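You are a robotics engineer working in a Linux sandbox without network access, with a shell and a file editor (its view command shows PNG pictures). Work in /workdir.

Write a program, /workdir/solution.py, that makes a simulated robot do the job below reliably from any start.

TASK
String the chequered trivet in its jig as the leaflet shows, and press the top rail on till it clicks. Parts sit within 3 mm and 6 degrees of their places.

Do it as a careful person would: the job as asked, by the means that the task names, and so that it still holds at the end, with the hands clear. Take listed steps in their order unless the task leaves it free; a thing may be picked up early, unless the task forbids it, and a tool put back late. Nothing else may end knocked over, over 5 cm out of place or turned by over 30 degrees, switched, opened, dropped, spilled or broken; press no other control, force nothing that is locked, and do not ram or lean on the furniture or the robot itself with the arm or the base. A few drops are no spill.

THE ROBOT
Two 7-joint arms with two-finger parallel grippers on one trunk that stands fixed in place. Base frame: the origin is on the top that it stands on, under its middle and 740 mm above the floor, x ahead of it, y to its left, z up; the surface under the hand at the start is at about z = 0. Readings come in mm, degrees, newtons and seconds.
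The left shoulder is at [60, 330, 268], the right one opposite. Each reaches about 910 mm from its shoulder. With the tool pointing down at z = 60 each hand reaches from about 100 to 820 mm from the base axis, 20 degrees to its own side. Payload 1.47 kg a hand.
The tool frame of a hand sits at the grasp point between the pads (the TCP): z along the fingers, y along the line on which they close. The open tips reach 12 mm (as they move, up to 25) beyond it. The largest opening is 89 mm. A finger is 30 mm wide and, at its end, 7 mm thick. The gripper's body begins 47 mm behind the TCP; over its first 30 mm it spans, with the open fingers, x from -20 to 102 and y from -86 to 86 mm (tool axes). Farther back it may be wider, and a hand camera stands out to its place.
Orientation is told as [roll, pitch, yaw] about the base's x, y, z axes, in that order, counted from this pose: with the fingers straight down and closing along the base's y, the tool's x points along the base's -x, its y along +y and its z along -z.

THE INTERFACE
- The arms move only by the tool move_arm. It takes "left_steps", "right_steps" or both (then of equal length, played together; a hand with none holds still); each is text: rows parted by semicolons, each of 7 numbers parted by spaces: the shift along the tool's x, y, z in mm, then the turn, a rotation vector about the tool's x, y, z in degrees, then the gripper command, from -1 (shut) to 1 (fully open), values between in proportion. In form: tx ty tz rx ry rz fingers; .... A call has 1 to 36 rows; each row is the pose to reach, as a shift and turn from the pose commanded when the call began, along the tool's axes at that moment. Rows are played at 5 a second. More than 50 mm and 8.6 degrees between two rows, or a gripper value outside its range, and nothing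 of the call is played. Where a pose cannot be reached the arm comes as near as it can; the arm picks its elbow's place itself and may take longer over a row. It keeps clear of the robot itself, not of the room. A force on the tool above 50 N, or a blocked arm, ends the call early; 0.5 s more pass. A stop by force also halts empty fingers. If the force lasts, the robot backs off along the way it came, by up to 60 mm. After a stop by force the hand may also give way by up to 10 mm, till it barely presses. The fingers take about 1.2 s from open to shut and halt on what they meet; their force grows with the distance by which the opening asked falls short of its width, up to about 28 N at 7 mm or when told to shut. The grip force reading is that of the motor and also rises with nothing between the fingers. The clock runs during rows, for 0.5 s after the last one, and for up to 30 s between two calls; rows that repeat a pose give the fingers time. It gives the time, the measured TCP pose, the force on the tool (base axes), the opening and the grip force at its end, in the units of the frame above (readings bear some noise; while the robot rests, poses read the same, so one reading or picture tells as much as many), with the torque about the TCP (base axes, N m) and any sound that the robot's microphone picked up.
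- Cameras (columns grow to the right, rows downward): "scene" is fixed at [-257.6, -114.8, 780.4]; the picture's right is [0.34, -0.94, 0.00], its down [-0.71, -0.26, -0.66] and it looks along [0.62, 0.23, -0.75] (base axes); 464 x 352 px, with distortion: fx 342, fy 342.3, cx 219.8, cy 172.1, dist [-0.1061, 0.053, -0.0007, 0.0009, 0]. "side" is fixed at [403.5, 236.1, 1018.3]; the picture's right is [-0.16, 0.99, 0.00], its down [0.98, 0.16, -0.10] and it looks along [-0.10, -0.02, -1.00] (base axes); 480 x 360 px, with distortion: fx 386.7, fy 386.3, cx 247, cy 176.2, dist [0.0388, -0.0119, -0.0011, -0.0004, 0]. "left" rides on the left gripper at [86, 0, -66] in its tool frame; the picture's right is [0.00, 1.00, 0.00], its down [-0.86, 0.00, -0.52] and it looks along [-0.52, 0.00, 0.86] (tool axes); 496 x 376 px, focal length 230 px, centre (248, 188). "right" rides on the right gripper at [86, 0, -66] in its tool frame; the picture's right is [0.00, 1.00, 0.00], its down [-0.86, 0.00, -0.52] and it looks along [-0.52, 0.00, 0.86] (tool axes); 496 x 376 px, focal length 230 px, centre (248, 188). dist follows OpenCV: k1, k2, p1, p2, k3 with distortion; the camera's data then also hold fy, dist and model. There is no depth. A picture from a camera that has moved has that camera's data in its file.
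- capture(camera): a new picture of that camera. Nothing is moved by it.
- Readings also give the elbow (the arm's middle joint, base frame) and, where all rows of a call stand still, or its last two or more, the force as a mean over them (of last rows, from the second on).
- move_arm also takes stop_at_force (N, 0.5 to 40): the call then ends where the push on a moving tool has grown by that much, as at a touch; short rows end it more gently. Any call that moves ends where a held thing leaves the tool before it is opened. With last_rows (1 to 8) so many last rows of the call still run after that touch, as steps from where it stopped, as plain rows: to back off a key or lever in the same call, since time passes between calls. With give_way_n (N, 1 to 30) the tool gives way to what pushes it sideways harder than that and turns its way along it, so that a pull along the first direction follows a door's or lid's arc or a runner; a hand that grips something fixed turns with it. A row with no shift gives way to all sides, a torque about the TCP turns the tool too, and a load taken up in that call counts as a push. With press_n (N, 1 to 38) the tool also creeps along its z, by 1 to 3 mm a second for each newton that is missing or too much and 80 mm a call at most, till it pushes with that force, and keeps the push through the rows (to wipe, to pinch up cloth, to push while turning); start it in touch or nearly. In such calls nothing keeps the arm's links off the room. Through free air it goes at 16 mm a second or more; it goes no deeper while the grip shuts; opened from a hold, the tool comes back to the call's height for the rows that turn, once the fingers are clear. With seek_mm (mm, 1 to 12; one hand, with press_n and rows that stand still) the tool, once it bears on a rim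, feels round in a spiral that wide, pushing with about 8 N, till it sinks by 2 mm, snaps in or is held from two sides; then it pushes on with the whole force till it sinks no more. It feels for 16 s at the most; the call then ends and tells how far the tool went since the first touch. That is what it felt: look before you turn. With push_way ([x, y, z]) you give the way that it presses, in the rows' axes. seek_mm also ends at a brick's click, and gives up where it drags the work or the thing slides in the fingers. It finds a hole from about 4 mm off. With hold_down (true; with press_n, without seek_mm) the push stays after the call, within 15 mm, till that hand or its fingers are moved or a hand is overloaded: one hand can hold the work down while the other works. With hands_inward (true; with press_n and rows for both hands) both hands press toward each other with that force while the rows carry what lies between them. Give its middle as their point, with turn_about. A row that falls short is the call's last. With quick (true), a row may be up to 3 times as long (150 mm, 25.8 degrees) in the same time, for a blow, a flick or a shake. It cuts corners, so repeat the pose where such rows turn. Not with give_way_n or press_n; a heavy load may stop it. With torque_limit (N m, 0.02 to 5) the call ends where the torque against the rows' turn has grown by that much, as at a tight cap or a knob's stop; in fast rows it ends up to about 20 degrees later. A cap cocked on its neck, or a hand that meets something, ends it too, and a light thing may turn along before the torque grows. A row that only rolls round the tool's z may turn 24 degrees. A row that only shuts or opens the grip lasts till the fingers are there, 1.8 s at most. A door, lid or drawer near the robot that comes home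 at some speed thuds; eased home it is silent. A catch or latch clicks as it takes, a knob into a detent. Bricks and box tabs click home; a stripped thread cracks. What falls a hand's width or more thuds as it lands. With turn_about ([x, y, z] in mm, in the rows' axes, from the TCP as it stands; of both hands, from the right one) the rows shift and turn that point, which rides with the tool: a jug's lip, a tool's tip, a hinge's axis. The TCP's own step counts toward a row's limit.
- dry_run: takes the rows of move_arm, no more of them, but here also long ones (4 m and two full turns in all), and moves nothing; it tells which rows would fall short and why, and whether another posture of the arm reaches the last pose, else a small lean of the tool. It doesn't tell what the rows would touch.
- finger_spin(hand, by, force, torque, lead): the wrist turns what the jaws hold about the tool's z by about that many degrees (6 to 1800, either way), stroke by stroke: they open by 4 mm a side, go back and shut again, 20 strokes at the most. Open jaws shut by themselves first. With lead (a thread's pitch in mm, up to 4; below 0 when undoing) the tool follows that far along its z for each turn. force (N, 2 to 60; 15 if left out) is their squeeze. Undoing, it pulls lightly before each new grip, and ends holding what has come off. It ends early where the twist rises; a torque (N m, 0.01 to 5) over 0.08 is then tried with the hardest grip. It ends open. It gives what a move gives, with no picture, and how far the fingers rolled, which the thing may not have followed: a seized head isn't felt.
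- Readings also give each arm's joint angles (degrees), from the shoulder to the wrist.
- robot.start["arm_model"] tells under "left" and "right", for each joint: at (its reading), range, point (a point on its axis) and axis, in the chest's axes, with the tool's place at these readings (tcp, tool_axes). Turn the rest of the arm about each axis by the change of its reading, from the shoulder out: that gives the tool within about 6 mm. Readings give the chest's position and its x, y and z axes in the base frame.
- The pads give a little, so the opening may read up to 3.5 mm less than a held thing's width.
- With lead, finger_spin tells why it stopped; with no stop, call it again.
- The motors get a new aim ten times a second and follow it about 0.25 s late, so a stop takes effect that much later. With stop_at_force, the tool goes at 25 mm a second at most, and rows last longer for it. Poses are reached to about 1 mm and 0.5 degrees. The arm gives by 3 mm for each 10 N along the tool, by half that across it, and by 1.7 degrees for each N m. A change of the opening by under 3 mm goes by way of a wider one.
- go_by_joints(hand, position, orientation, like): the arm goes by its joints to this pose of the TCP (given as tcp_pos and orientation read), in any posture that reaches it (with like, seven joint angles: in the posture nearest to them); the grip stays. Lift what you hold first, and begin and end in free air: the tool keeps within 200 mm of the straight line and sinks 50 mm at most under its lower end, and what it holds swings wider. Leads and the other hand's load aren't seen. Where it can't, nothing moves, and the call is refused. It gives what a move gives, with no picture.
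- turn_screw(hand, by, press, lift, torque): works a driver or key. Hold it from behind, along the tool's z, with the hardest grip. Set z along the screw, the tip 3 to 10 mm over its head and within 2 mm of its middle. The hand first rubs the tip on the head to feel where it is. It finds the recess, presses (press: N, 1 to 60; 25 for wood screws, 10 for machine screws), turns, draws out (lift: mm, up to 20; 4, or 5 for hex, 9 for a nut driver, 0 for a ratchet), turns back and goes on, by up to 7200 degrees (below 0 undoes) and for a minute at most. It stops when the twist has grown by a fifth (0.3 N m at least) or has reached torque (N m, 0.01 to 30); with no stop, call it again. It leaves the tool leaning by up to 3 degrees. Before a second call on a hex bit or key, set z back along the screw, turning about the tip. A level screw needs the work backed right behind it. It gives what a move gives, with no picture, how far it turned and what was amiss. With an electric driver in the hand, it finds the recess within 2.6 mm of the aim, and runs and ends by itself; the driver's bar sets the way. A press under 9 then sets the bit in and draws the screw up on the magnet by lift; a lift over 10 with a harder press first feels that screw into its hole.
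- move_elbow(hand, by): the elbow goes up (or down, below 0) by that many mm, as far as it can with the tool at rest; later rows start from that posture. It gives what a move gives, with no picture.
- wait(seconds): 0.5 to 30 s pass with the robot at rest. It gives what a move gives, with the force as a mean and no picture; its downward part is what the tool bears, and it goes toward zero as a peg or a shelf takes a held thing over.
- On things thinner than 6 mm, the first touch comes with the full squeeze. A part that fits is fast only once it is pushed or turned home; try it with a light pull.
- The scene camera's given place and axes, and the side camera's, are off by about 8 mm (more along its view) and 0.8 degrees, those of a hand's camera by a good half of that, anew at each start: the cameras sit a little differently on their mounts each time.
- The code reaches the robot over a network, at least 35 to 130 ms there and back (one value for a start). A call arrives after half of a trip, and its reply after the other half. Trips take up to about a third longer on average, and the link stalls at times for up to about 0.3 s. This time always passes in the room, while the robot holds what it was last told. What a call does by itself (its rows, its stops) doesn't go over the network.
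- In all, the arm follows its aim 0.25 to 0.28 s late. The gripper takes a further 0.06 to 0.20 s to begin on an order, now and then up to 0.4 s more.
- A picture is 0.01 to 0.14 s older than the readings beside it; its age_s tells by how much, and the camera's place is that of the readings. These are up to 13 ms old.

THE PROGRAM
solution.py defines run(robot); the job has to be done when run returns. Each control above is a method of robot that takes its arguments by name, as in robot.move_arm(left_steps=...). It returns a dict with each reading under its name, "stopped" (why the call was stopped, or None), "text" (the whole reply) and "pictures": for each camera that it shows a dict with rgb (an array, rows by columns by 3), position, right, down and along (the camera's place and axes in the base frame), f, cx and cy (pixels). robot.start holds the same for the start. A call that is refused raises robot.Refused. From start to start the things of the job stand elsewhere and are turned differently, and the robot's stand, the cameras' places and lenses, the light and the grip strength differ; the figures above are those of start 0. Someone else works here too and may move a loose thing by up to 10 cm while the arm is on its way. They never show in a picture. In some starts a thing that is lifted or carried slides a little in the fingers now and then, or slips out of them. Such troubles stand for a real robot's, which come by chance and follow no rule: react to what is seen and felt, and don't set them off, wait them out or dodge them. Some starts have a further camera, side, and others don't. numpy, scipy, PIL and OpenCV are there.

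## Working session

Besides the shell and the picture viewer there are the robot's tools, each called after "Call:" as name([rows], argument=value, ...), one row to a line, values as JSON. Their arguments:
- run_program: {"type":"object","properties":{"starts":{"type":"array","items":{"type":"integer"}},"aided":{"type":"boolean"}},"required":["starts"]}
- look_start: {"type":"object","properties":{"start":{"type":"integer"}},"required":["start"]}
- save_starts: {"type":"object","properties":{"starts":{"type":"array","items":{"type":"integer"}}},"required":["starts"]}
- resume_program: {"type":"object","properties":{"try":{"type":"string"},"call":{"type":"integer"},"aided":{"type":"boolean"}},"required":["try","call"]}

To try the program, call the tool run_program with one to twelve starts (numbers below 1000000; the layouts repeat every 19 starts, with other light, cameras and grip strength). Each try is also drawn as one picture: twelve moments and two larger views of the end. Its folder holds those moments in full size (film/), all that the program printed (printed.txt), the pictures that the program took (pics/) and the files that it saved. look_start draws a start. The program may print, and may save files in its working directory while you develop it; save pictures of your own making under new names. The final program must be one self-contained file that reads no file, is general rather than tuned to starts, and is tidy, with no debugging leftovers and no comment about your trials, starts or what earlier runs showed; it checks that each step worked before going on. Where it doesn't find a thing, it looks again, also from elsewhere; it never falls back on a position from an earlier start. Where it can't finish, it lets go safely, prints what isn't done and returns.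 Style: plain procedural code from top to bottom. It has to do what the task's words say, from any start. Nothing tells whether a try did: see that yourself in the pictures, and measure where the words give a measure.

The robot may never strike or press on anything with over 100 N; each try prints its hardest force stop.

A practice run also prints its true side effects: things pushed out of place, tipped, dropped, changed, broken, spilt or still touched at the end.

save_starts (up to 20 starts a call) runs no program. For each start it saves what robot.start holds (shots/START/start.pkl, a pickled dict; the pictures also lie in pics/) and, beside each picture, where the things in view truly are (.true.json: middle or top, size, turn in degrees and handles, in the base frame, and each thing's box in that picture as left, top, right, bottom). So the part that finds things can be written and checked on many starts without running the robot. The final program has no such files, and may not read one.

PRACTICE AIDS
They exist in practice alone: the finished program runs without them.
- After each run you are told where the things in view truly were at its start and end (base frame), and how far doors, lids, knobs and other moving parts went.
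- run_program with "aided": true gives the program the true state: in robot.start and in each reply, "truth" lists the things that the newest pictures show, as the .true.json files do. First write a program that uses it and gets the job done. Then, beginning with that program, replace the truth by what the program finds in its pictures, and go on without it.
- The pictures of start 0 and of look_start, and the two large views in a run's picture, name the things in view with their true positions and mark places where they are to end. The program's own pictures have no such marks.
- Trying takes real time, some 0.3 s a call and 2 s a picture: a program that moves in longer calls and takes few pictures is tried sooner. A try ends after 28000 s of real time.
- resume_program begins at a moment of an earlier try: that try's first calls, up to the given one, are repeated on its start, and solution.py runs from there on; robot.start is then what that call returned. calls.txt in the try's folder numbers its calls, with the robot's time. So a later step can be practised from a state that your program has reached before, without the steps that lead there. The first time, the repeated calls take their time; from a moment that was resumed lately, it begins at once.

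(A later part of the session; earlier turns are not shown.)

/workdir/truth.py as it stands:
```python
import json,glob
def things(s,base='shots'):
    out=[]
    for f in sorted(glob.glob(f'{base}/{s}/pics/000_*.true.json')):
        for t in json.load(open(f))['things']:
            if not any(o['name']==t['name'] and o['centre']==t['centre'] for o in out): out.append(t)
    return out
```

```bash
cd /workdir && cat src/d_motion.py src/e_look.py
```

```text
# ---------------------------------------------------------------- the room as obstacles

def rod_rail_in_holder(work):
    rail = make_thing('rod rail', SIZES['rod rail'], *work.holder.centre[:2], work.holder.yaw, SIZES['holder'][2])
    rail.tries = work.holder.tries
    return rail


def obstacles(work, without=None):
    """Boxes, with margins, round all that a hand must not touch."""
    jig, leaflet = work.jig, work.leaflet
    width, depth, height = LEAFLET
    lean = turn_z(leaflet[2]) @ Rotation.from_rotvec([-np.arctan2(depth, height), 0, 0]).as_matrix()
    boxes = [
        box_of(make_thing('table', (4000, 4000, 100), 0, 0, 0, -100), 1),
        box_of(make_thing('mast foot', (205, 104, 110), -32, 0, 0), 5),
        box_of(make_thing('mast', (260, 44, 800), -120, 0, 0, 100), 5),
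        box_of(make_thing('wall', (4000, 100, 2000), *leaflet_points(leaflet, (0, depth + 60, 0))[:2], leaflet[2]), 25),
        (leaflet_points(leaflet, (0, depth / 2, height / 2)) + 60 * lean[:, 1], lean.T,
         np.array([width / 2, 60, np.hypot(depth, height) / 2]) + 6),
        box_of(jig, 1.5),
        box_of(make_thing('brackets', BRACKETS, *jig.centre[:2], jig.yaw), 1.5),
    ]
    if work.done:
        boxes.append(box_of(make_thing('trivet', (117, 12, ROD_TIPS), *jig.centre[:2], jig.yaw), 2))
    if work.holder is not None:
        boxes.append(box_of(make_thing('holder', (148, 52, 26), *work.holder.centre[:2], work.holder.yaw), 2))
        if work.holder_full:
            boxes.append(box_of(rod_rail_in_holder(work), 2))
    return boxes + [box_of(part, 1.5) for part in work.parts if part is not without]


def is_clear(boxes, poses, gap=OPEN, load=None, margin=0.0):
    return all(separation(hand_boxes(pose, gap, load), boxes) >= margin for pose in poses)


# ---------------------------------------------------------------- moving

def note_readings(work, reply):
    for arm in work.arms:
        arm.measured = np.r_[reply[arm.name + '_tcp_pos'], reply[arm.name + '_orientation']]
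        arm.opening = reply[arm.name + '_finger_gap']
        arm.joints = reply[arm.name + '_joint angles']
        arm.force = np.array(reply[arm.name + '_wrist_force'])
    work.heard += ' ' + str(reply.get('heard') or '')


def rows_for(arm, poses, gap):
    start, rows, turn = tool_axes(arm.pose), [], np.zeros(3)
    for pose in poses:
        short = Rotation.from_matrix(start.T @ tool_axes(pose)).as_rotvec(degrees=True)
        long = short * (1 - 360 / max(np.linalg.norm(short), 1e-9)) if short.any() else short
        turn = short if np.linalg.norm(short - turn) <= np.linalg.norm(long - turn) else long
        rows.append(np.r_[(pose[:3] - arm.pose[:3]) @ start, turn, np.clip(gap / 44.4 - 1, -1, 1)])
    return {arm.name + '_steps': ';'.join(' '.join(f'{value:.3f}' for value in row) for row in rows)}


def play(work, arm, poses, gap=None, touch=None, press=None):
    """Take the hand through the poses. With touch, stop at that force and tell whether it was met;
    with press, push down with that force all along."""
    arm.gap = arm.gap if gap is None else gap
    arm.parked, options = False, {'stop_at_force': touch} if touch else {'press_n': press} if press else {}
    for chunk in np.array_split(np.array(poses), -(-len(poses) // (36 if options else 14))):
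        try:
            reply = work.robot.move_arm(**rows_for(arm, chunk, arm.gap), **options)
        except work.robot.Refused as refusal:
            raise Setback(f'a move was refused: {refusal}')
        note_readings(work, reply)
        stopped, start = reply['stopped'] or '', arm.pose
        if press:
            chunk[-1, 2] = arm.measured[2] - 0.3 * press
        touched = bool(touch) and 'as much as was asked' in stopped
        astray = np.abs(np.r_[(arm.measured - chunk[-1])[:3], wrap((arm.measured - chunk[-1])[3:])]).max() > 12
        if touched:
            way = np.array(line(start, chunk[-1], 0.1))
            arm.pose = way[np.argmin(np.linalg.norm(way[:, :3] - arm.measured[:3], axis=1))]
        else:
            arm.pose = arm.measured if stopped or astray else chunk[-1]
        if arm.load is not None and ('left the tool' in stopped or arm.opening < 0.5 * arm.width):
            arm.load = None
            work.lost_at = arm.measured[:3]
            raise Setback('the part slipped out of the fingers')
        if touched:
            return True
        if (stopped and 'left the tool' not in stopped) or astray:
            raise Setback(f'the {arm.name} hand did not get there: {stopped}')
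    return False


def move(work, arm, pose, step=40, gap=None, touch=None):
    return play(work, arm, line(arm.pose, pose, step), gap, touch)


def ease_down(work, arm, force):
    """Push the held part down lightly and give way to what pushes it aside, till it sinks no more."""
    for _ in range(10):
        height = arm.measured[2]
        circle = [arm.pose + np.r_[0.7 * turn_z(angle)[:2, 0], 0, 0, 0, 0] for angle in range(0, 360, 60)]
        play(work, arm, circle + [arm.pose] * 4, press=force)
        if arm.measured[2] > height - 1 and np.linalg.norm(arm.force[:2]) < 1.2:
            return
        move(work, arm, arm.pose + np.r_[np.clip(0.3 * arm.force[:2], -1.2, 1.2), 0, 0, 0, 0])


def set_fingers(work, arm, gap):
    play(work, arm, [arm.pose], gap)


def settle(work, arm, pose):
    """Go to the pose, and take any lasting error of the arm out of its commanded pose."""
    for _ in range(5):
        move(work, arm, pose, 30)
        error = np.r_[(arm.measured - pose)[:3], wrap((arm.measured - pose)[3:])]
        close = np.abs(error).max() < 1.2
        arm.pose = arm.pose + error * (0.3 if close else 0.6)
        if close:
            return


def polar(arm, pose):
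    """The pose's bearing and distance from the shoulder, and the wrist's twist: 0 with the camera outward."""
    reach = pose[:2] - SHOULDERS[arm.name]
    return bearing(reach), np.linalg.norm(reach), wrap(pose[5] - bearing(reach) - 180)


def strain(arm, pose):
    """How awkward a pose is for an arm; infinite where it is out of the question."""
    azimuth, radius, twist = polar(arm, pose)
    wrist = pose[:3] - 240 * tool_axes(pose)[:, 2]
    stretch = np.linalg.norm(wrist - np.r_[SHOULDERS[arm.name], 268])
    if radius < 110 or stretch > 725 or abs(twist) > 168 or abs(azimuth) > 135:
        return np.inf
    near = min(polar(arm, np.r_[wrist, pose[3:]])[1], radius + 60)
    return (max(0, 290 - near) / 40) ** 2 + (max(0, stretch - 580) / 50) ** 2 + (max(0, abs(twist) - 110) / 25) ** 2


def sweep(arm, start, goal):
    """Poses from start to goal that keep off the arm's own foot and don't run the wrist into its stop."""
    (azimuth_0, radius_0, twist_0), (azimuth_1, radius_1, twist_1) = polar(arm, start), polar(arm, goal)
    if np.linalg.norm(start[:2] - arm.pose[:2]) < 20 and abs(wrap(start[5] - arm.pose[5])) < 5:
        wrist = arm.joints[6] * arm.wrist_sense
        twist_0 = wrist + wrap(twist_0 - wrist)
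    poses = []
    for t in np.linspace(0, 1, 300):
        pose, even_radius = start + t * (goal - start), radius_0 + t * (radius_1 - radius_0)
        azimuth, radius, _ = polar(arm, pose)
        if abs(azimuth_1 - azimuth_0) > 110:
            azimuth, radius = azimuth_0 + t * (azimuth_1 - azimuth_0), even_radius
        pose[:2] = SHOULDERS[arm.name] + turn_z(azimuth)[:2, 0] * max(radius, min(270, even_radius))
        pose[5] = azimuth + 180 + twist_0 + t * (twist_1 - twist_0)
        poses.append(pose)
    steps = np.diff(poses, axis=0)
    rows = np.maximum(np.linalg.norm(steps[:, :3], axis=1) / 42, np.linalg.norm(wrap(steps[:, 3:]), axis=1) / 7.0)
    rows = np.r_[0, np.cumsum(rows)]
    marks = np.linspace(0, rows[-1], int(rows[-1]) + 2)[1:-1]
    return [poses[k] for k in np.searchsorted(rows, marks)] + [goal]


def route(work, arm, start, goal, boxes, gap=OPEN, load=None):
    """A way from start to goal that is clear of the boxes, or None."""
    inward = SHOULDERS[arm.name] - (start[:2] + goal[:2]) / 2
    hub = np.r_[(start[:2] + goal[:2]) / 2 + inward * max(0, 1 - 300 / np.linalg.norm(inward)), 0, 0, 0, 0]
    hub[5] = polar(arm, hub)[0] + 180 + (polar(arm, start)[2] + polar(arm, goal)[2]) / 2
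    for stops, level in product(([], [hub]), (0, max(start[2], goal[2]), 240, 330)):
        ends = [at_height(pose, max(pose[2], level)) for pose in (start, goal)]
        stops = [ends[0]] + [at_height(stop, max(ends[0][2], ends[1][2])) for stop in stops] + [ends[1]]
        across = [pose for a, b in zip(stops, stops[1:]) for pose in sweep(arm, a, b)]
        up = line(start, ends[0], 40) if level > start[2] else []
        down = line(ends[1], goal, 40) if level > goal[2] else []
        margin = min([10] + [separation(hand_boxes(end, gap, load), boxes) - 0.1 for end in ends])
        finely = [pose for a, b in zip(ends[:1] + across, across) for pose in line(a, b, 15)]
        if is_clear(boxes, finely, gap, load, margin):
            return up + across + down
    return None


def can_follow(work, arm, poses):
    """Whether the arm, from where it is, can follow these poses."""
    poses = [poses[k] for k in np.unique(np.linspace(0, len(poses) - 1, 36).round().astype(int))]
    try:
        return arm.name + ' hand would fall short' not in work.robot.dry_run(**rows_for(arm, poses, arm.gap))
    except work.robot.Refused:
        return False


def try_travel(work, arm, goal):
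    """Take the empty hand to goal if there is a clear way that the arm can follow."""
    boxes = obstacles(work)
    way = is_clear(boxes, [goal], margin=8) and route(work, arm, arm.pose, goal, boxes)
    if not way or not can_follow(work, arm, way):
        return False
    play(work, arm, way, OPEN)
    return True


def park(work, arm):
    """Take the hand up and aside, away from the jig and the wall."""
    other = SHOULDERS['left' if arm.name == 'right' else 'right']
    boxes, places = obstacles(work), []
    for azimuth, twist in product(range(-105, 106, 15), (-90, -45, 0, 45, 90)):
        pose = np.r_[SHOULDERS[arm.name] + 320 * turn_z(azimuth)[:2, 0], 320, 0, 0, azimuth + 180 + twist]
        away = min(np.linalg.norm(pose[:2] - work.jig.centre[:2]), 550) + min(np.linalg.norm(pose[:2] - other), 850)
        if is_clear(boxes, [pose], margin=40):
            places.append((0.2 * abs(azimuth) + 0.1 * abs(twist - polar(arm, arm.pose)[2]) - away, pose))
    for _, pose in sorted(places, key=lambda place: place[0])[:12]:
        if try_travel(work, arm, pose):
            break
    arm.parked = True


def make_room_for(work, arm):
    for other in work.arms:
        if other is not arm and not other.parked:
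            park(work, other)


# ---------------------------------------------------------------- looking

def take_view(work, arm):
    return make_view(work.robot.capture(camera=arm.name)['pictures'][arm.name], arm.mount)


def viewing_poses(arm, point, distance):
    """Poses from which the arm's camera sees point from this distance, each with its cost."""
    poses = []
    for twist, pitch in product(range(-150, 151, 30), (20, 5, -10, -25)):
        pose = np.r_[point, 0, pitch, polar(arm, np.r_[point, 0, 0, 0])[0] + 180 + twist]
        pose[:3] -= tool_axes(pose) @ (CAMERA + distance * SIGHT)
        pose[2] = max(pose[2], HOVER)
        poses.append((strain(arm, pose) + ((20 - pitch) / 20) ** 2, pose))
    return [(cost, pose) for cost, pose in poses if cost < np.inf]


def look_at(work, point, distance, arms=None, twist=None):
    """A view of point from the arm and pose that suit best, or None. twist asks for a side to look from."""
    choices = []
    for arm in arms or work.arms:
        for cost, pose in viewing_poses(arm, point, distance):
            wanted, weight = (polar(arm, arm.pose)[2], 120) if twist is None else (twist, 25)
            choices.append((cost + abs(polar(arm, pose)[2] - wanted) / weight + 1.5 * arm.parked, arm, pose))
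    boxes = obstacles(work)
    choices = [choice for choice in sorted(choices, key=lambda c: c[0]) if is_clear(boxes, [choice[2]], margin=8)]
    for _, arm, pose in choices[:25]:
        make_room_for(work, arm)
        if try_travel(work, arm, pose):
            return take_view(work, arm)
    return None


def known_pixels(work, view):
    """The pixels that show the jig, the trivet, the holder or the leaflet."""
    width, depth, height = LEAFLET
    shapes = [corners(work.jig), leaflet_points(work.leaflet, [
        (u * width, t * depth, t * height) for u in (-0.5, 0.5) for t in (0, 0.6)])]
    built = max([BRACKETS[2]] + [step.foot + SIZES[step.kind][2] for step in STEPS[1:work.done]])
    shapes.append(corners(make_thing('trivet', (117, 12, built + 4), *work.jig.centre[:2], work.jig.yaw)))
    shapes.append(corners(make_thing('brackets', BRACKETS, *work.jig.centre[:2], work.jig.yaw)))
    if work.holder is not None:
        shapes.append(on_thing(work.holder, HOLDER_SHAPE * work.holder.size))
        if work.holder_full:
            shapes.append(corners(make_thing('rail', (117, 12, 38), *work.holder.centre[:2], work.holder.yaw)))
    return np.any([silhouette(view.wood.shape, project(view, shape), 2) for shape in shapes], 0)


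def shows_table(view, thing):
    """The share of the thing's inside where the view shows bare table instead."""
    inside = np.array(list(product((-0.35, 0, 0.35), (-0.2, 0.2), (-0.2, 0.2)))) * thing.size
    return sample(view.table, project(view, on_thing(thing, inside))).mean()


def take_in(work, view):
    """Bring what is known of the loose things up to date with a view; returns the parts that it shows."""
    if work.holder is None or shows_table(view, work.holder) > 0.15:
        work.holder = None
        score, holder = find_plate(view, 'holder', view.wood & ~known_pixels(work, view))
        if score > 0.9 and np.linalg.norm(holder.centre - work.jig.centre) < KIT_RADIUS:
            work.holder = fit_outline(view, holder, (5, 3, 2))
    found = find_parts(view, known_pixels(work, view), work.jig)
    work.parts = [part for part in work.parts if shows_table(view, part) < 0.6]
    for new in found:
        cover = silhouette(view.wood.shape, project(view, corners(new)))
        rivals = [old for old in work.parts if not any(old is other for other in found) and (
            cover & silhouette(cover.shape, project(view, on_thing(old, 0.7 * UNIT_BOX * old.size)))).any()]
        new.tries = max([old.tries for old in rivals], default=0)
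        if all(new.doubt < 2 * old.doubt for old in rivals):
            work.parts = [part for part in work.parts if not any(part is old for old in rivals)] + [new]
    for part in work.parts:
        part.doubt *= 1.03
    return found


def locate_jig(work):
    """Find the jig and the leaflet roughly, from the first pictures or else from raised hands."""
    views = [make_view(picture) for picture in work.robot.start['pictures'].values()]
    found = [find_jig(view) for view in views]
    for arm, turn in product(work.arms, (0, 50, 100, 150)):
        if max(score for score, _ in found) > 0.9:
            break
        _, radius, twist = polar(arm, arm.pose)
        goal = at_height(arm.pose, 400)
        goal[:2] += (SHOULDERS[arm.name] - goal[:2]) * max(0, 1 - 330 / radius)
        goal[5] -= np.sign(twist) * 50 * (turn > 0)
        way = sweep(arm, arm.pose, goal)
        if can_follow(work, arm, way):
            play(work, arm, way, OPEN)
            views += [take_view(work, arm), make_view(work.robot.capture(camera='scene')['pictures']['scene'])]
            found += [find_jig(view) for view in views[-2:]]
    score, work.jig = max(found, key=lambda item: item[0])
    if score < 0.6:
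        raise GiveUp('the jig was not found')
    work.leaflet, _ = find_leaflet(work.jig, views)


def survey(work):
    """Look over the table with both hands, and calibrate their cameras on the jig's screws."""
    close, views = [], []
    for arm in sorted(work.arms, key=lambda arm: -np.linalg.norm(SHOULDERS[arm.name] - work.jig.centre[:2])):
        outward = np.sign((SHOULDERS[arm.name] - work.jig.centre[:2]) @ turn_z(work.jig.yaw)[:2, 0])
        side = np.sign(polar(arm, arm.pose)[2])
        views.append((arm, look_at(work, on_thing(work.jig, (250 * outward, 0, 0)), 430, [arm], 110 * side)))
        for twist in (135, 50, -50, -135):
            view = look_at(work, work.jig.centre, 250, [arm], twist * side)
            score, jig = find_jig(view) if view else (0, None)
            if score > 0.6:
                jig.yaw = work.jig.yaw + wrap(jig.yaw - work.jig.yaw, 180)
                close.append((arm.name, view, find_screws(view, fit_outline(view, jig, (6, 3, 2)), 8)))
                views.append((arm, view))
    for _ in range(2):
        close = [sighting for sighting in close if len(sighting[2]) >= 2]
        if len(close) < 2:
            raise GiveUp('the screws of the jig were not found')
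        mounts, _ = adjust_cameras(work.jig, close)
        close = [(name, view, find_screws(view, work.jig, 2.5)) for name, view, _ in close]
    for arm in work.arms:
        arm.mount = mounts.get(arm.name, arm.mount)
    views = [(arm, view) for arm, view in views if view]
    for arm, view in views:
        set_mount(view, arm.mount)
    work.leaflet, _ = find_leaflet(work.jig, [view for _, view in views])
    for _, view in views:
        take_in(work, view)


def search(work, is_found):
    """Look over the table, place after place, till is_found tells that the missing thing is known."""
    places = [leaflet_points(np.r_[work.jig.centre[:2], work.leaflet[2]], (along, behind, 0))
              for behind in (-30, -260) for along in (0, 330, -330)]
    for twist, place in product((None, 90, -90), places):
        if is_found():
            return True
        view = look_at(work, place, 400 if twist is None else 330, twist=twist)
        if view:
            take_in(work, view)
    return is_found()
```

```bash
cd /workdir && cat src/f_task.py
```

```text
# ---------------------------------------------------------------- picking

def is_upright(work, part):
    """Whether the part stands as it is to sit in the trivet."""
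    upside_down = part.kind == 'top rail' and work.rail_holes[2] > 0.5
    return abs(part.size[2] - SIZES[part.kind][2]) < 1 and not upside_down


def choose_part(work, kind):
    """The part of this kind that is best to fetch next; it is searched for if none is known."""
    def known():
        if kind == 'rod rail' and work.holder_full:
            return [rod_rail_in_holder(work)] if work.holder is not None else []
        return [part for part in work.parts if part.kind == kind and part.tries < 10]

    if not search(work, known):
        raise GiveUp(f'no {kind} part that can be picked up was found')
    hand = min(work.arms, key=lambda arm: arm.parked).pose[:3]
    return min(known(), key=lambda part: (part.tries + (part.doubt > 3000) + 0.5 * (not is_upright(work, part)),
                                          np.linalg.norm(part.centre - hand)))


def look_closely(work, view, part):
    """The part as this close view shows it, placed by its holes where it has some on top, or None."""
    found = [other for other in take_in(work, view)
             if other.kind == part.kind and np.linalg.norm((other.centre - part.centre)[:2]) < 15]
    if part.kind == 'rod rail' and work.holder_full:
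        if work.holder is None:
            return None
        work.holder.tries = part.tries
        return rod_rail_in_holder(work) if fit_outline(view, work.holder, (4, 2, 1)).match > 0.5 else None
    seen = min(found, key=lambda other: other.doubt, default=part)
    holes = top_holes(view, seen)
    if seen.doubt > 3000 and len(top_holes(view, part)) > len(holes):
        seen, holes = part, top_holes(view, part)
    if seen is part and not holes:
        return None
    work.parts = [other for other in work.parts if separation([box_of(other)], [box_of(seen)]) > -3] + [seen]
    if seen.kind == 'top rail' and seen.size[0] > 100:
        if len(holes) >= 3:
            work.rail_holes = np.array([0.0, 0.0, 1.0])
    elif holes:
        seen.centre[:2] += np.mean([place - expected for place, expected in holes], 0)[:2]
    return seen


def upright_grasp(part, yaw, offset):
    """The pose that grips an upright part from above, set off by offset along the direction yaw."""
    foot = part.centre[2] - part.size[2] / 2
    return np.r_[part.centre[:2] + offset * turn_z(yaw)[:2, 0], foot + GRIP_HEIGHTS[part.kind], 0, 0, yaw]


def carry_start(grasp, load):
    """The pose straight above the grasp at which the load clears the blocks on the table."""
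    centre, axes, half = hand_boxes(grasp, 0, load)[-1]
    return at_height(grasp, grasp[2] + max(10, 62 - centre[2] + np.abs(axes[:, 2]) @ half))


def plan_transfer(work, arm, part, grasp, gap, goal, lowest):
    """The way to the pose above the grasp, if the arm can then grip the part, carry it to goal and lower it."""
    boxes, load = obstacles(work), in_tool_frame(box_of(part), grasp)
    hover = at_height(grasp, max(HOVER, grasp[2] + 60))
    down, lifted = line(hover, grasp, 15), carry_start(grasp, load)
    if not is_clear(boxes, down[::-1] + [hover], gap):
        return None
    full, work.holder_full = work.holder_full, False
    carry = route(work, arm, lifted, goal, obstacles(work, part), part.size[1], load)
    work.holder_full = full
    make_room_for(work, arm)
    way = carry and route(work, arm, arm.pose, hover, boxes)
    if way and can_follow(work, arm, way + [grasp]) and can_follow(
            work, arm, way[2::3] + [hover, grasp, lifted] + carry + [goal, lowest, lowest]):
        return way
    return None


def plan_fitting(work, part, step):
    """An arm and a grasp from above with which the upright part can be taken straight to its place, or None."""
    choices = []
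    for arm, flip, sense in product(work.arms, (0, 180), (1, -1)):
        grasp = upright_grasp(part, part.yaw + flip, sense * step.offset)
        seat = np.r_[on_thing(work.jig, (step.along + step.offset, 0, 0))[:2], step.foot + GRIP_HEIGHTS[step.kind],
                     0, 0, work.jig.yaw + (sense < 0) * 180]
        turn = abs(polar(arm, grasp)[2] - polar(arm, seat)[2]) + abs(polar(arm, grasp)[2] - polar(arm, arm.pose)[2])
        cost = strain(arm, at_height(grasp, HOVER)) + strain(arm, grasp) + strain(arm, seat)
        choices.append((cost + turn / 200 + 2 * arm.parked, arm, grasp, seat, sense))
    for cost, arm, grasp, seat, sense in sorted(choices, key=lambda choice: choice[0]):
        above = at_height(seat, GRIP_HEIGHTS[step.kind] + (62 if step.kind == 'rod rail' else ROD_TIPS + 16))
        for gap in (OPEN, 19.0):
            if cost < np.inf and is_clear(obstacles(work), [grasp], gap):
                way = plan_transfer(work, arm, part, grasp, gap, above, seat)
                if way:
                    return SimpleNamespace(arm=arm, way=way, gap=gap, yaw=grasp[5], offset=sense * step.offset,
                                           above=above)
                break
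    return None


def grip(work, arm, part, grasp, gap, width):
    """Go down round the part, shut the fingers on it and lift it."""
    move(work, arm, at_height(grasp, max(arm.pose[2], grasp[2] + 60)), gap=gap)
    tips_clear = part.centre[2] + part.size[2] / 2 + FINGER_TIPS + 15
    settle(work, arm, at_height(grasp, max(tips_clear, 75, grasp[2] + 20)))
    work.lost_at = part.centre
    if shows_table(take_view(work, arm), part) > 0.4 and part.kind != 'rod rail':
        raise Setback('the part is no longer where it was seen')
    if move(work, arm, grasp, 5, touch=8):
        raise Setback('the fingers met something on the way down')
    set_fingers(work, arm, 0)
    if not -0.4 * width < arm.opening - width < 3:
        raise Setback('the fingers did not shut on the part')
    work.parts = [other for other in work.parts if other is not part]
    work.holder_full &= part.kind != 'rod rail'
    work.lost_at, arm.width = None, width
    centre, axes, half = in_tool_frame(box_of(part), arm.measured)
    arm.load = (centre * [1, 0, 1], axes, half)
    play(work, arm, line(arm.pose, at_height(grasp, grasp[2] + 12), 6)
         + line(at_height(grasp, grasp[2] + 12), carry_start(grasp, arm.load), 20))


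def carry(work, arm, goal):
    way = route(work, arm, arm.pose, goal, obstacles(work), arm.width, arm.load)
    if way is None:
        raise Setback('there is no clear way for the part')
    play(work, arm, way)


def release(work, arm, gap=OPEN):
    """Open the fingers and take the hand straight up."""
    arm.load = None
    set_fingers(work, arm, gap)
    move(work, arm, at_height(arm.pose, max(HOVER, arm.pose[2] + 40)), 25)


def put_down(work, arm, pose):
    """Carry the load over pose, lower it till it stands on the table, and let go."""
    carry(work, arm, carry_start(pose, arm.load))
    settle(work, arm, at_height(pose, pose[2] + 15))
    move(work, arm, at_height(pose, pose[2] - 1.5), 2, touch=4)
    release(work, arm, arm.width + 10)


def free_places(work):
    """Clear places on the table from which an arm can take a part to the jig."""
    boxes, places = obstacles(work)[1:], []
    for along, behind in product(range(-300, 301, 40), range(-200, 101, 40)):
        place = leaflet_points(np.r_[work.jig.centre[:2], work.leaflet[2]], (along, behind, 0))
        fetchable = any(270 < np.linalg.norm(place[:2] - shoulder) < 600
                        and np.linalg.norm(work.jig.centre[:2] - shoulder) < 640 for shoulder in SHOULDERS.values())
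        room = separation([box_of(make_thing('place', (1, 1, 120), *place[:2], 0))], boxes)
        if fetchable and room > 35 and place[0] > 130:
            places.append((place, min(room, 70)))
    return places


def placing_poses(work, arm, grasp, load, tip):
    """Poses, with costs, that set the load on a free place after pitching the hand by tip."""
    poses = []
    for (place, room), twist in product(work.places, range(-135, 136, 45)):
        pose = np.r_[place, 0, grasp[4] + tip, polar(arm, np.r_[place, 0, 0, 0])[0] + 180 + twist]
        axes = tool_axes(pose)
        pose[:3] += [0, 0, np.abs(load[1] @ axes[2]) @ load[2]] - axes @ load[0]
        turn = abs(polar(arm, pose)[2] - polar(arm, grasp)[2])
        poses.append((strain(arm, pose) + np.linalg.norm(pose[:2] - grasp[:2]) / 200 + turn / 150 - room / 20, pose))
    return sorted((item for item in poses if item[0] < np.inf), key=lambda item: item[0])


def leaning_grasps(work, part, tipping):
    """Grasps of a part, best first, as (arm, pose, width, tip): with tipping, those that can lay it over."""
    leans = ((-30, 90), (60, -90), (-40, 90), (50, -90)) if tipping else [
        (pitch, 0) for pitch in (0, 15, -15, 30, -30, 45, 60)]
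    boxes, grasps = obstacles(work), []
    for arm, quarter, (pitch, tip) in product(work.arms, range(4), leans):
        width = part.size[1 - quarter % 2]
        if width > 50 or (tipping and quarter % 2):
            continue
        for aside, depth in sorted(product((0, 5, -5, 10, -10), (17, 21, 25, 28, 31)),
                                   key=lambda pad: abs(pad[0]) / 3 + pad[1]):
            pose = np.r_[part.centre, 0, pitch, part.yaw + 90 * quarter]
            pose[:3] -= tool_axes(pose) @ [aside, 0, depth]
            laid = np.r_[0, 0, 0, 0, pitch + tip, 0]
            laid[2] = part.size[0 if tipping else 2] / 2 - tool_axes(laid)[2] @ [aside, 0, depth]
            holes = tool_axes(laid) @ tool_axes(pose).T @ work.rail_holes
            cost = strain(arm, pose) + abs(pitch) / 30 + depth / 6 + abs(aside) / 10 + quarter % 2 + arm.parked
            if cost == np.inf or (tipping and part.kind == 'top rail' and holes[2] > 0.5):
                break
            if is_clear(boxes[:1], [laid]) and is_clear(boxes, [pose], width + 9):
                grasps.append((cost, arm, pose, width, tip))
                break
    return [grasp[1:] for grasp in sorted(grasps, key=lambda grasp: grasp[0])]


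def shift_part(work, part):
    """Set a part that is awkward to grip on a free place; one that is not upright is laid over on the way."""
    tipping = not is_upright(work, part)
    work.places = free_places(work)
    grasps = leaning_grasps(work, part, tipping)[:10]
    for arm, grasp, width, tip in grasps + (leaning_grasps(work, part, False)[:10] if tipping else []):
        load, boxes = in_tool_frame(box_of(part), grasp), obstacles(work, part)
        poses = (pose for _, pose in placing_poses(work, arm, grasp, load, tip)
                 if is_clear(boxes[1:], [pose, at_height(pose, pose[2] + 40)], width + 10, load, 10))
        for _, pose in zip(range(2), poses):
            way = plan_transfer(work, arm, part, grasp, width + 9, carry_start(pose, load), pose)
            if way:
                play(work, arm, way, width + 9)
                grip(work, arm, part, grasp, width + 9, width)
                put_down(work, arm, pose)
                if part.kind == 'top rail':
                    work.rail_holes = tool_axes(pose) @ tool_axes(grasp).T @ work.rail_holes
                work.lost_at = hand_boxes(pose, 0, load)[-1][0]
                return


def look_round(work):
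    """Look where a part was last lost or set down."""
    if work.lost_at is not None:
        place, work.lost_at = np.r_[work.lost_at[:2], 0], None
        for part in work.parts:
            part.doubt *= 2
        view = look_at(work, place, 330)
        if view:
            take_in(work, view)


def fetch(work, step):
    """Pick up a part for this step; returns the plan for fitting it."""
    for _ in range(30):
        look_round(work)
        part = choose_part(work, step.kind)
        plan = not part.tries and is_upright(work, part) and plan_fitting(work, part, step)
        if not plan:
            view = look_at(work, part.centre, 250, twist=(None, 90, -90, 0, 150, -150)[part.tries % 6])
            part.tries += 1
            part = view and look_closely(work, view, part)
            plan = part and is_upright(work, part) and plan_fitting(work, part, step)
            if part and not plan:
                shift_part(work, part)
        if plan:
            play(work, plan.arm, plan.way, OPEN)
            part.tries += 1
            part = look_closely(work, take_view(work, plan.arm), part)
            if part and is_upright(work, part) and abs(wrap(part.yaw - plan.yaw, 180)) < 15:
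                grasp = upright_grasp(part, plan.yaw + wrap(part.yaw - plan.yaw, 180), plan.offset)
                if is_clear(obstacles(work), line(grasp, at_height(grasp, HOVER), 15) + [grasp], plan.gap):
                    grip(work, plan.arm, part, grasp, plan.gap, 3 if step.kind == 'rod rail' else 12)
                    return plan
    raise GiveUp(f'no {step.kind} part could be picked up')


# ---------------------------------------------------------------- fitting

def foot_pose(work, arm, step, foot, aside=(0, 0)):
    """The pose at which the held part is over its place in the jig with its foot at this height."""
    yaw = work.jig.yaw + 180 * (abs(wrap(arm.pose[5] - work.jig.yaw)) > 90)
    pose = np.r_[on_thing(work.jig, (step.along + aside[0], aside[1], 0))[:2], foot + arm.load[2][2], 0, 0, yaw]
    pose[:3] -= tool_axes(pose) @ arm.load[0]
    return pose


def foot_height(arm):
    return arm.measured[2] - arm.load[0][2] - arm.load[2][2]


def fit_rod_rail(work, arm, step):
    """Feel the rod rail into the slot, lightly so that it doesn't turn in the fingers, and check its height."""
    clear = 50
    for aside in ((0, 0), (2.5, 0), (-2.5, 0), (0, 2.5), (0, -2.5)):
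        move(work, arm, foot_pose(work, arm, step, clear, aside))
        move(work, arm, foot_pose(work, arm, step, step.foot + 2, aside), 1, touch=3.5)
        ease_down(work, arm, 3.5)
        clear = foot_height(arm) + 3
        if foot_height(arm) < step.foot + 9:
            break
    for force in (5, 6, 8):
        load, arm.load = arm.load, None
        set_fingers(work, arm, 14)
        if not move(work, arm, at_height(arm.pose, ROD_TIPS - PALM - 5), 1.5, touch=5):
            raise Setback('the rod rail does not stand in the jig')
        if arm.measured[2] + PALM < ROD_TIPS + 2.5:
            release(work, arm)
            return
        move(work, arm, at_height(arm.pose, arm.measured[2] + 10))
        set_fingers(work, arm, 0)
        arm.load = load
        ease_down(work, arm, force)
    raise GiveUp('the rod rail does not go into the slot')


def find_rods(work, arm, step):
    """Lower the held part over the tips of its rods, trying beside where it is stopped; returns the shift used."""
    clear = ROD_TIPS + 12
    for aside in ((0, 0), (0, 0), (2, 0), (-2, 0), (0, 2), (0, -2), (4, 0), (-4, 0)):
        settle(work, arm, foot_pose(work, arm, step, clear, aside))
        if not move(work, arm, foot_pose(work, arm, step, ROD_TIPS - 5, aside), 2, touch=5):
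            return aside
        clear = max(foot_height(arm), ROD_TIPS) + 5
        move(work, arm, at_height(arm.pose, foot_pose(work, arm, step, clear)[2]))
    raise Setback('the part did not go onto the rods')


def slide_home(work, arm, step, aside):
    """Push the held part down its rods; tells whether it was felt, and the top rail heard, to arrive."""
    lowest = ROD_TIPS + 3 - PALM - GRIP_HEIGHTS[step.kind]
    goal = foot_pose(work, arm, step, max(step.foot - 4, lowest), (aside[0] / 2, 0))
    if not move(work, arm, goal, 5, touch=7) and lowest > step.foot:
        return True
    for force in (8, 14, None):
        at_seat = -2.5 < foot_height(arm) - max(step.foot, lowest) < 6
        if at_seat and (step.kind != 'top rail' or 'snap' in work.heard):
            return True
        if force:
            ease_down(work, arm, force)
    return False


def press_home(work, arm, step):
    """Press the fingertips on the step's part till it sits; tells whether the part is on its rods at all."""
    top, is_rail = step.foot + SIZES[step.kind][2], step.kind == 'top rail'
    yaw = work.jig.yaw + 180 * (abs(wrap(arm.pose[5] - work.jig.yaw)) > 90)
    for along in (0, -30, 30, 0) if is_rail else (step.along + step.offset,):
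        over = np.r_[on_thing(work.jig, (along, 0, 0))[:2], ROD_TIPS + SIZES[step.kind][2] + 35, 0, 0, yaw]
        move(work, arm, over, 25, gap=OPEN)
        set_fingers(work, arm, 7)
        settle(work, arm, over)
        for force in (14, 18) if is_rail else (5, 10, 15):
            touched = move(work, arm, at_height(over, top + FINGER_TIPS - 7), 3, touch=force)
            excess = arm.measured[2] - FINGER_TIPS + 0.6 - top
            if excess < 1.5:
                break
        release(work, arm)
        if not touched or excess < -1.3:
            return False
    if excess > 2.5:
        raise GiveUp(f'a {step.kind} part sits {excess:.0f} mm too high on its rods')
    return True


def thread(work, arm, step):
    """Thread a block or the top rail on its rods and push it down to its seat."""
    work.heard = ''
    aside = find_rods(work, arm, step)
    try:
        home = slide_home(work, arm, step, aside)
    except Setback:
        home = False
    release(work, arm)
    if not home and not press_home(work, arm, step):
        work.lost_at = arm.pose[:3]
        raise Setback('the part is not on its rods')
    work.lost_at = None


def recover(work):
    """After a setback: set down what a hand still holds, and take the hands up."""
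    for arm in work.arms:
        if arm.load is not None:
            move(work, arm, at_height(arm.pose, max(arm.pose[2], HOVER + 15)), 15)
            work.places, load = free_places(work), arm.load
            for _, pose in placing_poses(work, arm, arm.pose, load, 0)[:20]:
                way = route(work, arm, arm.pose, carry_start(pose, load), obstacles(work), arm.width, load)
                if way and is_clear(obstacles(work)[1:], [pose], OPEN, load, 10) and can_follow(work, arm, way + [pose]):
                    put_down(work, arm, pose)
                    work.lost_at = pose[:3]
                    break
            else:
                raise GiveUp('there is no place to set the part down')
        elif not arm.parked:
            set_fingers(work, arm, max(OPEN, arm.opening + 8))
            move(work, arm, at_height(arm.pose, max(arm.pose[2], HOVER)), 25)


def fell_onto_rods(work, step):
    """Whether a part that slipped out right over its place has landed on its rods."""
    arm = min(work.arms, key=lambda arm: arm.parked)
    place = on_thing(work.jig, (step.along + step.offset, 0, 0))
    over_place = work.lost_at is not None and np.linalg.norm((work.lost_at - place)[:2]) < 15
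    return over_place and step.kind != 'rod rail' and press_home(work, arm, step)


def do_step(work, step):
    """Fetch and fit one part, trying anew after setbacks."""
    for attempt in range(10):
        try:
            if attempt:
                recover(work)
                if fell_onto_rods(work, step):
                    work.lost_at = None
                    return
            plan = fetch(work, step)
            carry(work, plan.arm, plan.above)
            (fit_rod_rail if step.kind == 'rod rail' else thread)(work, plan.arm, step)
            return
        except Setback as setback:
            print(f'Trying again, as {setback}.')
    raise GiveUp(f'the {step.kind} part could not be fitted')


def run(robot):
    work = SimpleNamespace(robot=robot, arms=[], jig=None, leaflet=None, holder=None, holder_full=True, parts=[],
                           done=0, heard='', lost_at=None, rail_holes=np.zeros(3))
    for name in SHOULDERS:
        model = robot.start['arm_model'][name]
        work.arms.append(SimpleNamespace(name=name, gap=88.8, load=None, width=0, parked=False, mount=np.zeros(6),
                                         wrist_sense=np.sign(model['axis'][6][2])))
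    note_readings(work, robot.start)
    for arm in work.arms:
        arm.pose = arm.measured
    try:
        locate_jig(work)
        survey(work)
        for step in STEPS:
            do_step(work, step)
            work.done += 1
        print('The trivet is strung and the top rail has clicked.')
    except (GiveUp, Setback) as reason:
        print(f'Not done: {reason}. {work.done} of {len(STEPS)} parts are fitted.')
    for arm in work.arms:
        if not arm.parked and work.jig is not None:
            park(work, arm)
```

```bash
cd /workdir && cat dev/trace.py dev/ev.py dev/lib.py; ls dev runs | head -120; ls shots/0 shots/0/pics
```

```text
# ======== development wrapper
import time as _t, pickle as _pk, functools as _ft, traceback as _tb
_LOG=[];_F=[None];_ST={'t':0,'truth':[]}
def _f(x):
    if isinstance(x,np.ndarray): return '['+' '.join(f'{v:.1f}' for v in x.ravel())+']'
    if isinstance(x,float): return f'{x:.2f}'
    if isinstance(x,SimpleNamespace):
        if hasattr(x,'name'): return x.name
        if hasattr(x,'centre'): return f"<{x.kind} {_f(x.centre)} y{x.yaw:.0f} h{x.size[2]:.0f} m{getattr(x,'match',0):.2f} d{getattr(x,'doubt',0):.0f} t{x.tries} Y{getattr(x,'yellow',0):.2f}>"
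        if hasattr(x,'foot'): return f'<{x.kind} {x.along} {x.foot}>'
        if hasattr(x,'way'): return f'<plan {x.arm.name} yaw {x.yaw:.0f} gap {x.gap}>'
        return '.'
    if isinstance(x,(list,tuple)): return '('+','.join(_f(v) for v in x)+')' if len(x)<5 else f'({len(x)})'
    if isinstance(x,dict): return '{'+','.join(f'{k}:{_f(v)}' for k,v in x.items())+'}'
    return str(x)[:200]
def _p(*a): print(f"{_ST['t']:.0f}",*a,file=_F[0],flush=True)
def _wrap(name,enter=False):
    fn=globals()[name]
    def w(*a,**k):
        if enter: _p('>>',name,*[_f(x) for x in a[1:]])
        try: r=fn(*a,**k)
        except Exception as e: _p('!!',name,repr(e)[:200]);raise
        if not enter: _p('<<',name,*[_f(x) for x in a[1:] if not callable(x)],'=',_f(r))
        if name in('survey',):
            W=a[0];_p('jig',_f(W.jig),W.jig.yaw,'leaflet',_f(W.leaflet),'holder',_f(W.holder));_p('parts',*[_f(x) for x in W.parts])
        if name=='do_step':
            _p('truth',*[f"{t['name'].replace('large ','')[:4]}{[int(v) for v in t['centre']]}y{t['yaw']:.0f}t{t['tilt']}" for t in _ST['truth'] if t['centre'][2]>40 and 'leaf' not in t['name']])
            _pk.dump(_ST['truth'],open('truth.pkl','wb'))
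        return r
    globals()[name]=w
for _n in _TRACE_OUT: _wrap(_n)
for _n in _TRACE_IN: _wrap(_n,True)
class _R:
    def __init__(s,r): s.r=r;s.start=r.start;s.Refused=r.Refused;s.n=0
    def __getattr__(s,name):
        def call(**k):
            s.n+=1
            r=getattr(s.r,name)(**k);_ST['t']=r.get('time_s',_ST['t'])
            if r.get('truth'): _ST['truth']=r['truth']
            if name=='move_arm':
                h='left' if 'left_steps' in k else 'right'
                _p(f'  #{s.n} mv',h[0],k[h+'_steps'].count(';')+1,r[h+'_tcp_pos'],r[h+'_orientation'],'F',r[h+'_wrist_force'],'gap',r[h+'_finger_gap'],'J',[round(j) for j in r[h+'_joint angles']],k.get('stop_at_force','') or (f"P{k['press_n']}" if 'press_n' in k else ''),('TOUCH' if 'as much as was' in r['stopped'] else 'STOP '+r['stopped'][:110]) if r['stopped'] else '',('HEARD '+r['heard']) if r.get('heard') else '')
            elif name=='dry_run': _p(f'  #{s.n} dry',r['text'].split('truth')[0][:230].replace('\n',' '))
            else: _p(f'  #{s.n}',name,k)
            return r
        return call
_run=run
def run(robot):
    _F[0]=open('out.txt','w');t0=_t.time();c0=_t.process_time()
    try: _run(_R(robot))
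    except Exception: _p(_tb.format_exc());raise
    finally: _p('REAL',round(_t.time()-t0),'CPU',round(_t.process_time()-c0))
import sys,re,glob
def short(l):
    l=re.sub(r' J \[[^]]*\]','',l); l=re.sub(r' F \[[^]]*\]','',l); l=l.replace(', ',',').replace('  ',' ')
    l=re.sub(r'STOP stopped in row (\d+).*left the tool.*',r'SLIP row \1',l)
    return l.strip()[:int(sys.argv[4]) if len(sys.argv)>4 else 150]
for f in sorted(glob.glob(sys.argv[1]+'/out.txt')):
    L=[l for l in open(f) if ' dry ' not in l and ' capture ' not in l and 'plan_fitting' not in l]
    last=-9
    for i,l in enumerate(L):
        if '!!' in l or 'SLIP' in short(l) or ('>> recover' in l):
            if i-last>4 and 'GiveUp' not in l:
                print('==',f)
                for m in L[max(0,i-int(sys.argv[2])):i+1]: print(short(m))
                k=[m for m in L[i:i+25] if 'choose_part' in m or 'look_closely' in m][:int(sys.argv[3])]
                for m in k: print('   ',short(m))
            last=i
import sys,glob,types,pickle,numpy as np,cv2
sys.path[:0]=['/workdir','/workdir/dev']
from mont import mont
from truth import things
S=types.ModuleType('S')
exec(compile(''.join(open(f).read() for f in sorted(glob.glob('/workdir/src/*.py'))),'solution','exec'),S.__dict__)
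np.set_printoptions(precision=2,suppress=True,linewidth=200)
def draw(im,view,pts,col=(0,255,0),s=1):
    h=cv2.convexHull(np.clip(S.project(view,pts),-3000,3000).astype(np.float32))
    cv2.polylines(im,[np.round(((h+.5)*s-.5)*16).astype(np.int32)],True,col,1,cv2.LINE_AA,4)
def bgr(p,s=1):
    im=p['rgb']
    if 'dist' in p:
        im=cv2.undistort(im,np.array([[p['f'],0,p['cx']],[0,p['fy'],p['cy']],[0,0,1]]),np.array(p['dist']))
    return cv2.resize(im[...,::-1],None,fx=s,fy=s,interpolation=cv2.INTER_CUBIC)
SHOTS=sorted(int(d.split('/')[-1]) for d in glob.glob('/workdir/shots/*'))
dev:
ba0.py
ba17.pkl
base0.py
build.sh
col.py
ev.py
exp_rail.py
lib.py
meas.py
mont.py
ref.pkl
t2.py
t3.py
t4.py
t5.py
t_cal.py
t_cal2.py
t_edge.py
t_jig.py
t_parts.py
trace.py

runs:
002_start17
003_start17
004_start17
005_start17
006_start17
008_start36
008_start55
009_start112
009_start131
009_start150
009_start169
009_start17
009_start188
009_start74
009_start93
010_start17
010_start36
011_start17
011_start3
011_start4
012_start17
013_start4
014_start4
015_start4
016_start4
017_start0
017_start1
017_start10
017_start11
017_start2
017_start3
017_start4
017_start5
017_start6
017_start7
017_start8
017_start9
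018_start7
shots/0:
pics
start.pkl

shots/0/pics:
000_left.json
000_left.png
000_left.true.json
000_right.json
000_right.png
000_right.true.json
000_scene.json
000_scene.png
000_scene.true.json
000_side.json
000_side.png
000_side.true.json
```

```bash
cd /workdir && cat dev/truth.py dev/mont.py | head -60; python dev/mont.py shots/0/pics/000_scene.png shots/0/pics/000_side.png shots/7/pics/000_scene.png shots/9/pics/000_scene.png shots/18/pics/000_scene.png shots/2/pics/000_scene.png -o /tmp/m.png -s 1.3 -c 3; python - <<'X'
import sys; sys.path.insert(0,'dev')
from lib import *
import json
for s in range(19):
    T={}
    for f in glob.glob(f'shots/{s}/pics/*.true.json'):
        d=json.load(open(f))
        d=d if isinstance(d,list) else d.get('things',d)
        for t in d: T[(t['name'],tuple(t.get('centre',t.get('middle',t.get('top')))))]=t
    print(s,' '.join(f"{k[0].replace('large ','')[:4]}({k[1][0]:.0f},{k[1][1]:.0f})" for k in sorted(T) if min(np.hypot(k[1][0]-60,k[1][1]-330),np.hypot(k[1][0]-60,k[1][1]+330))<230 or np.hypot(k[1][0],k[1][1])<200 or 'jig' in k[0]))
X
```

```text
import sys,cv2,numpy as np,os
def mont(files,out,scale=1.5,cols=2,rot=False,gamma=1.0,crop=None):
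    ims=[]
    for f in files:
        im=cv2.imread(f) if isinstance(f,str) else f
        if crop: im=im[crop[1]:crop[3],crop[0]:crop[2]]
        if rot: im=im[::-1,::-1]
        im=cv2.resize(im,None,fx=scale,fy=scale,interpolation=cv2.INTER_CUBIC)
        if gamma!=1: im=(255*(im/255.)**gamma).astype(np.uint8)
        im=im.copy()
        if isinstance(f,str): cv2.putText(im,os.path.basename(f),(4,14),0,.45,(0,255,255),1)
        ims.append(im)
    h=max(i.shape[0] for i in ims);w=max(i.shape[1] for i in ims)
    ims=[cv2.copyMakeBorder(i,0,h-i.shape[0],0,w-i.shape[1],0) for i in ims]
    while len(ims)%cols: ims.append(np.zeros_like(ims[0]))
    cv2.imwrite(out,np.vstack([np.hstack(ims[i:i+cols]) for i in range(0,len(ims),cols)]))
if __name__=='__main__':
    import argparse
    a=argparse.ArgumentParser();a.add_argument('files',nargs='+');a.add_argument('-o',default='/workdir/v/m.png');a.add_argument('-s',type=float,default=1.5);a.add_argument('-c',type=int,default=2);a.add_argument('-r',action='store_true');a.add_argument('-g',type=float,default=1);a.add_argument('--crop',type=int,nargs=4)
    x=a.parse_args();mont(x.files,x.o,x.s,x.c,x.r,x.g,x.crop)
0 dark(120,-119) top (-2,129)
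1 dark(135,-80) dark(156,-284) pale(157,79) pale(180,12)
2 dark(177,-92) dark(234,-267) pale(109,180)
3 dark(135,15) dark(208,-301) pale(206,160) pale(268,235)
4 pale(119,-76) pale(276,313)
5 dark(147,-144) dark(270,-288) pale(211,-173)
6 pale(208,339) pale(248,278) top (147,-190)
7 dark(44,-179) dark(182,-289) dark(211,-196) dark(274,-285) pale(105,199)
8 dark(138,-1) dark(191,43) pale(73,148) pale(81,201) pale(145,91) pale(182,264) pale(199,169) top (162,-259)
9 dark(154,-189) dark(170,-267) dark(218,-378) pale(57,60) pale(149,-34) pale(176,58) pale(180,18) pale(217,210)
10 dark(159,-22) dark(170,-181) dark(197,23) pale(257,259) top (255,-318)
11 dark(223,-243) pale(170,220)
12 dark(86,146) dark(173,282) pale(209,326) pale(234,458)
13 pale(161,52) pale(198,292) pale(222,240) top (168,-221)
14 dark(127,19) pale(134,201) pale(180,-35) top (234,-371)
15 dark(152,-428) dark(158,36) dark(260,-225) pale(132,124)
16 dark(214,-293) pale(152,169) pale(162,89) top (202,-367)
17 dark(195,-191) pale(238,200)
18 dark(166,28) pale(55,190)cat: dev/truth.py: No such file or directory
```

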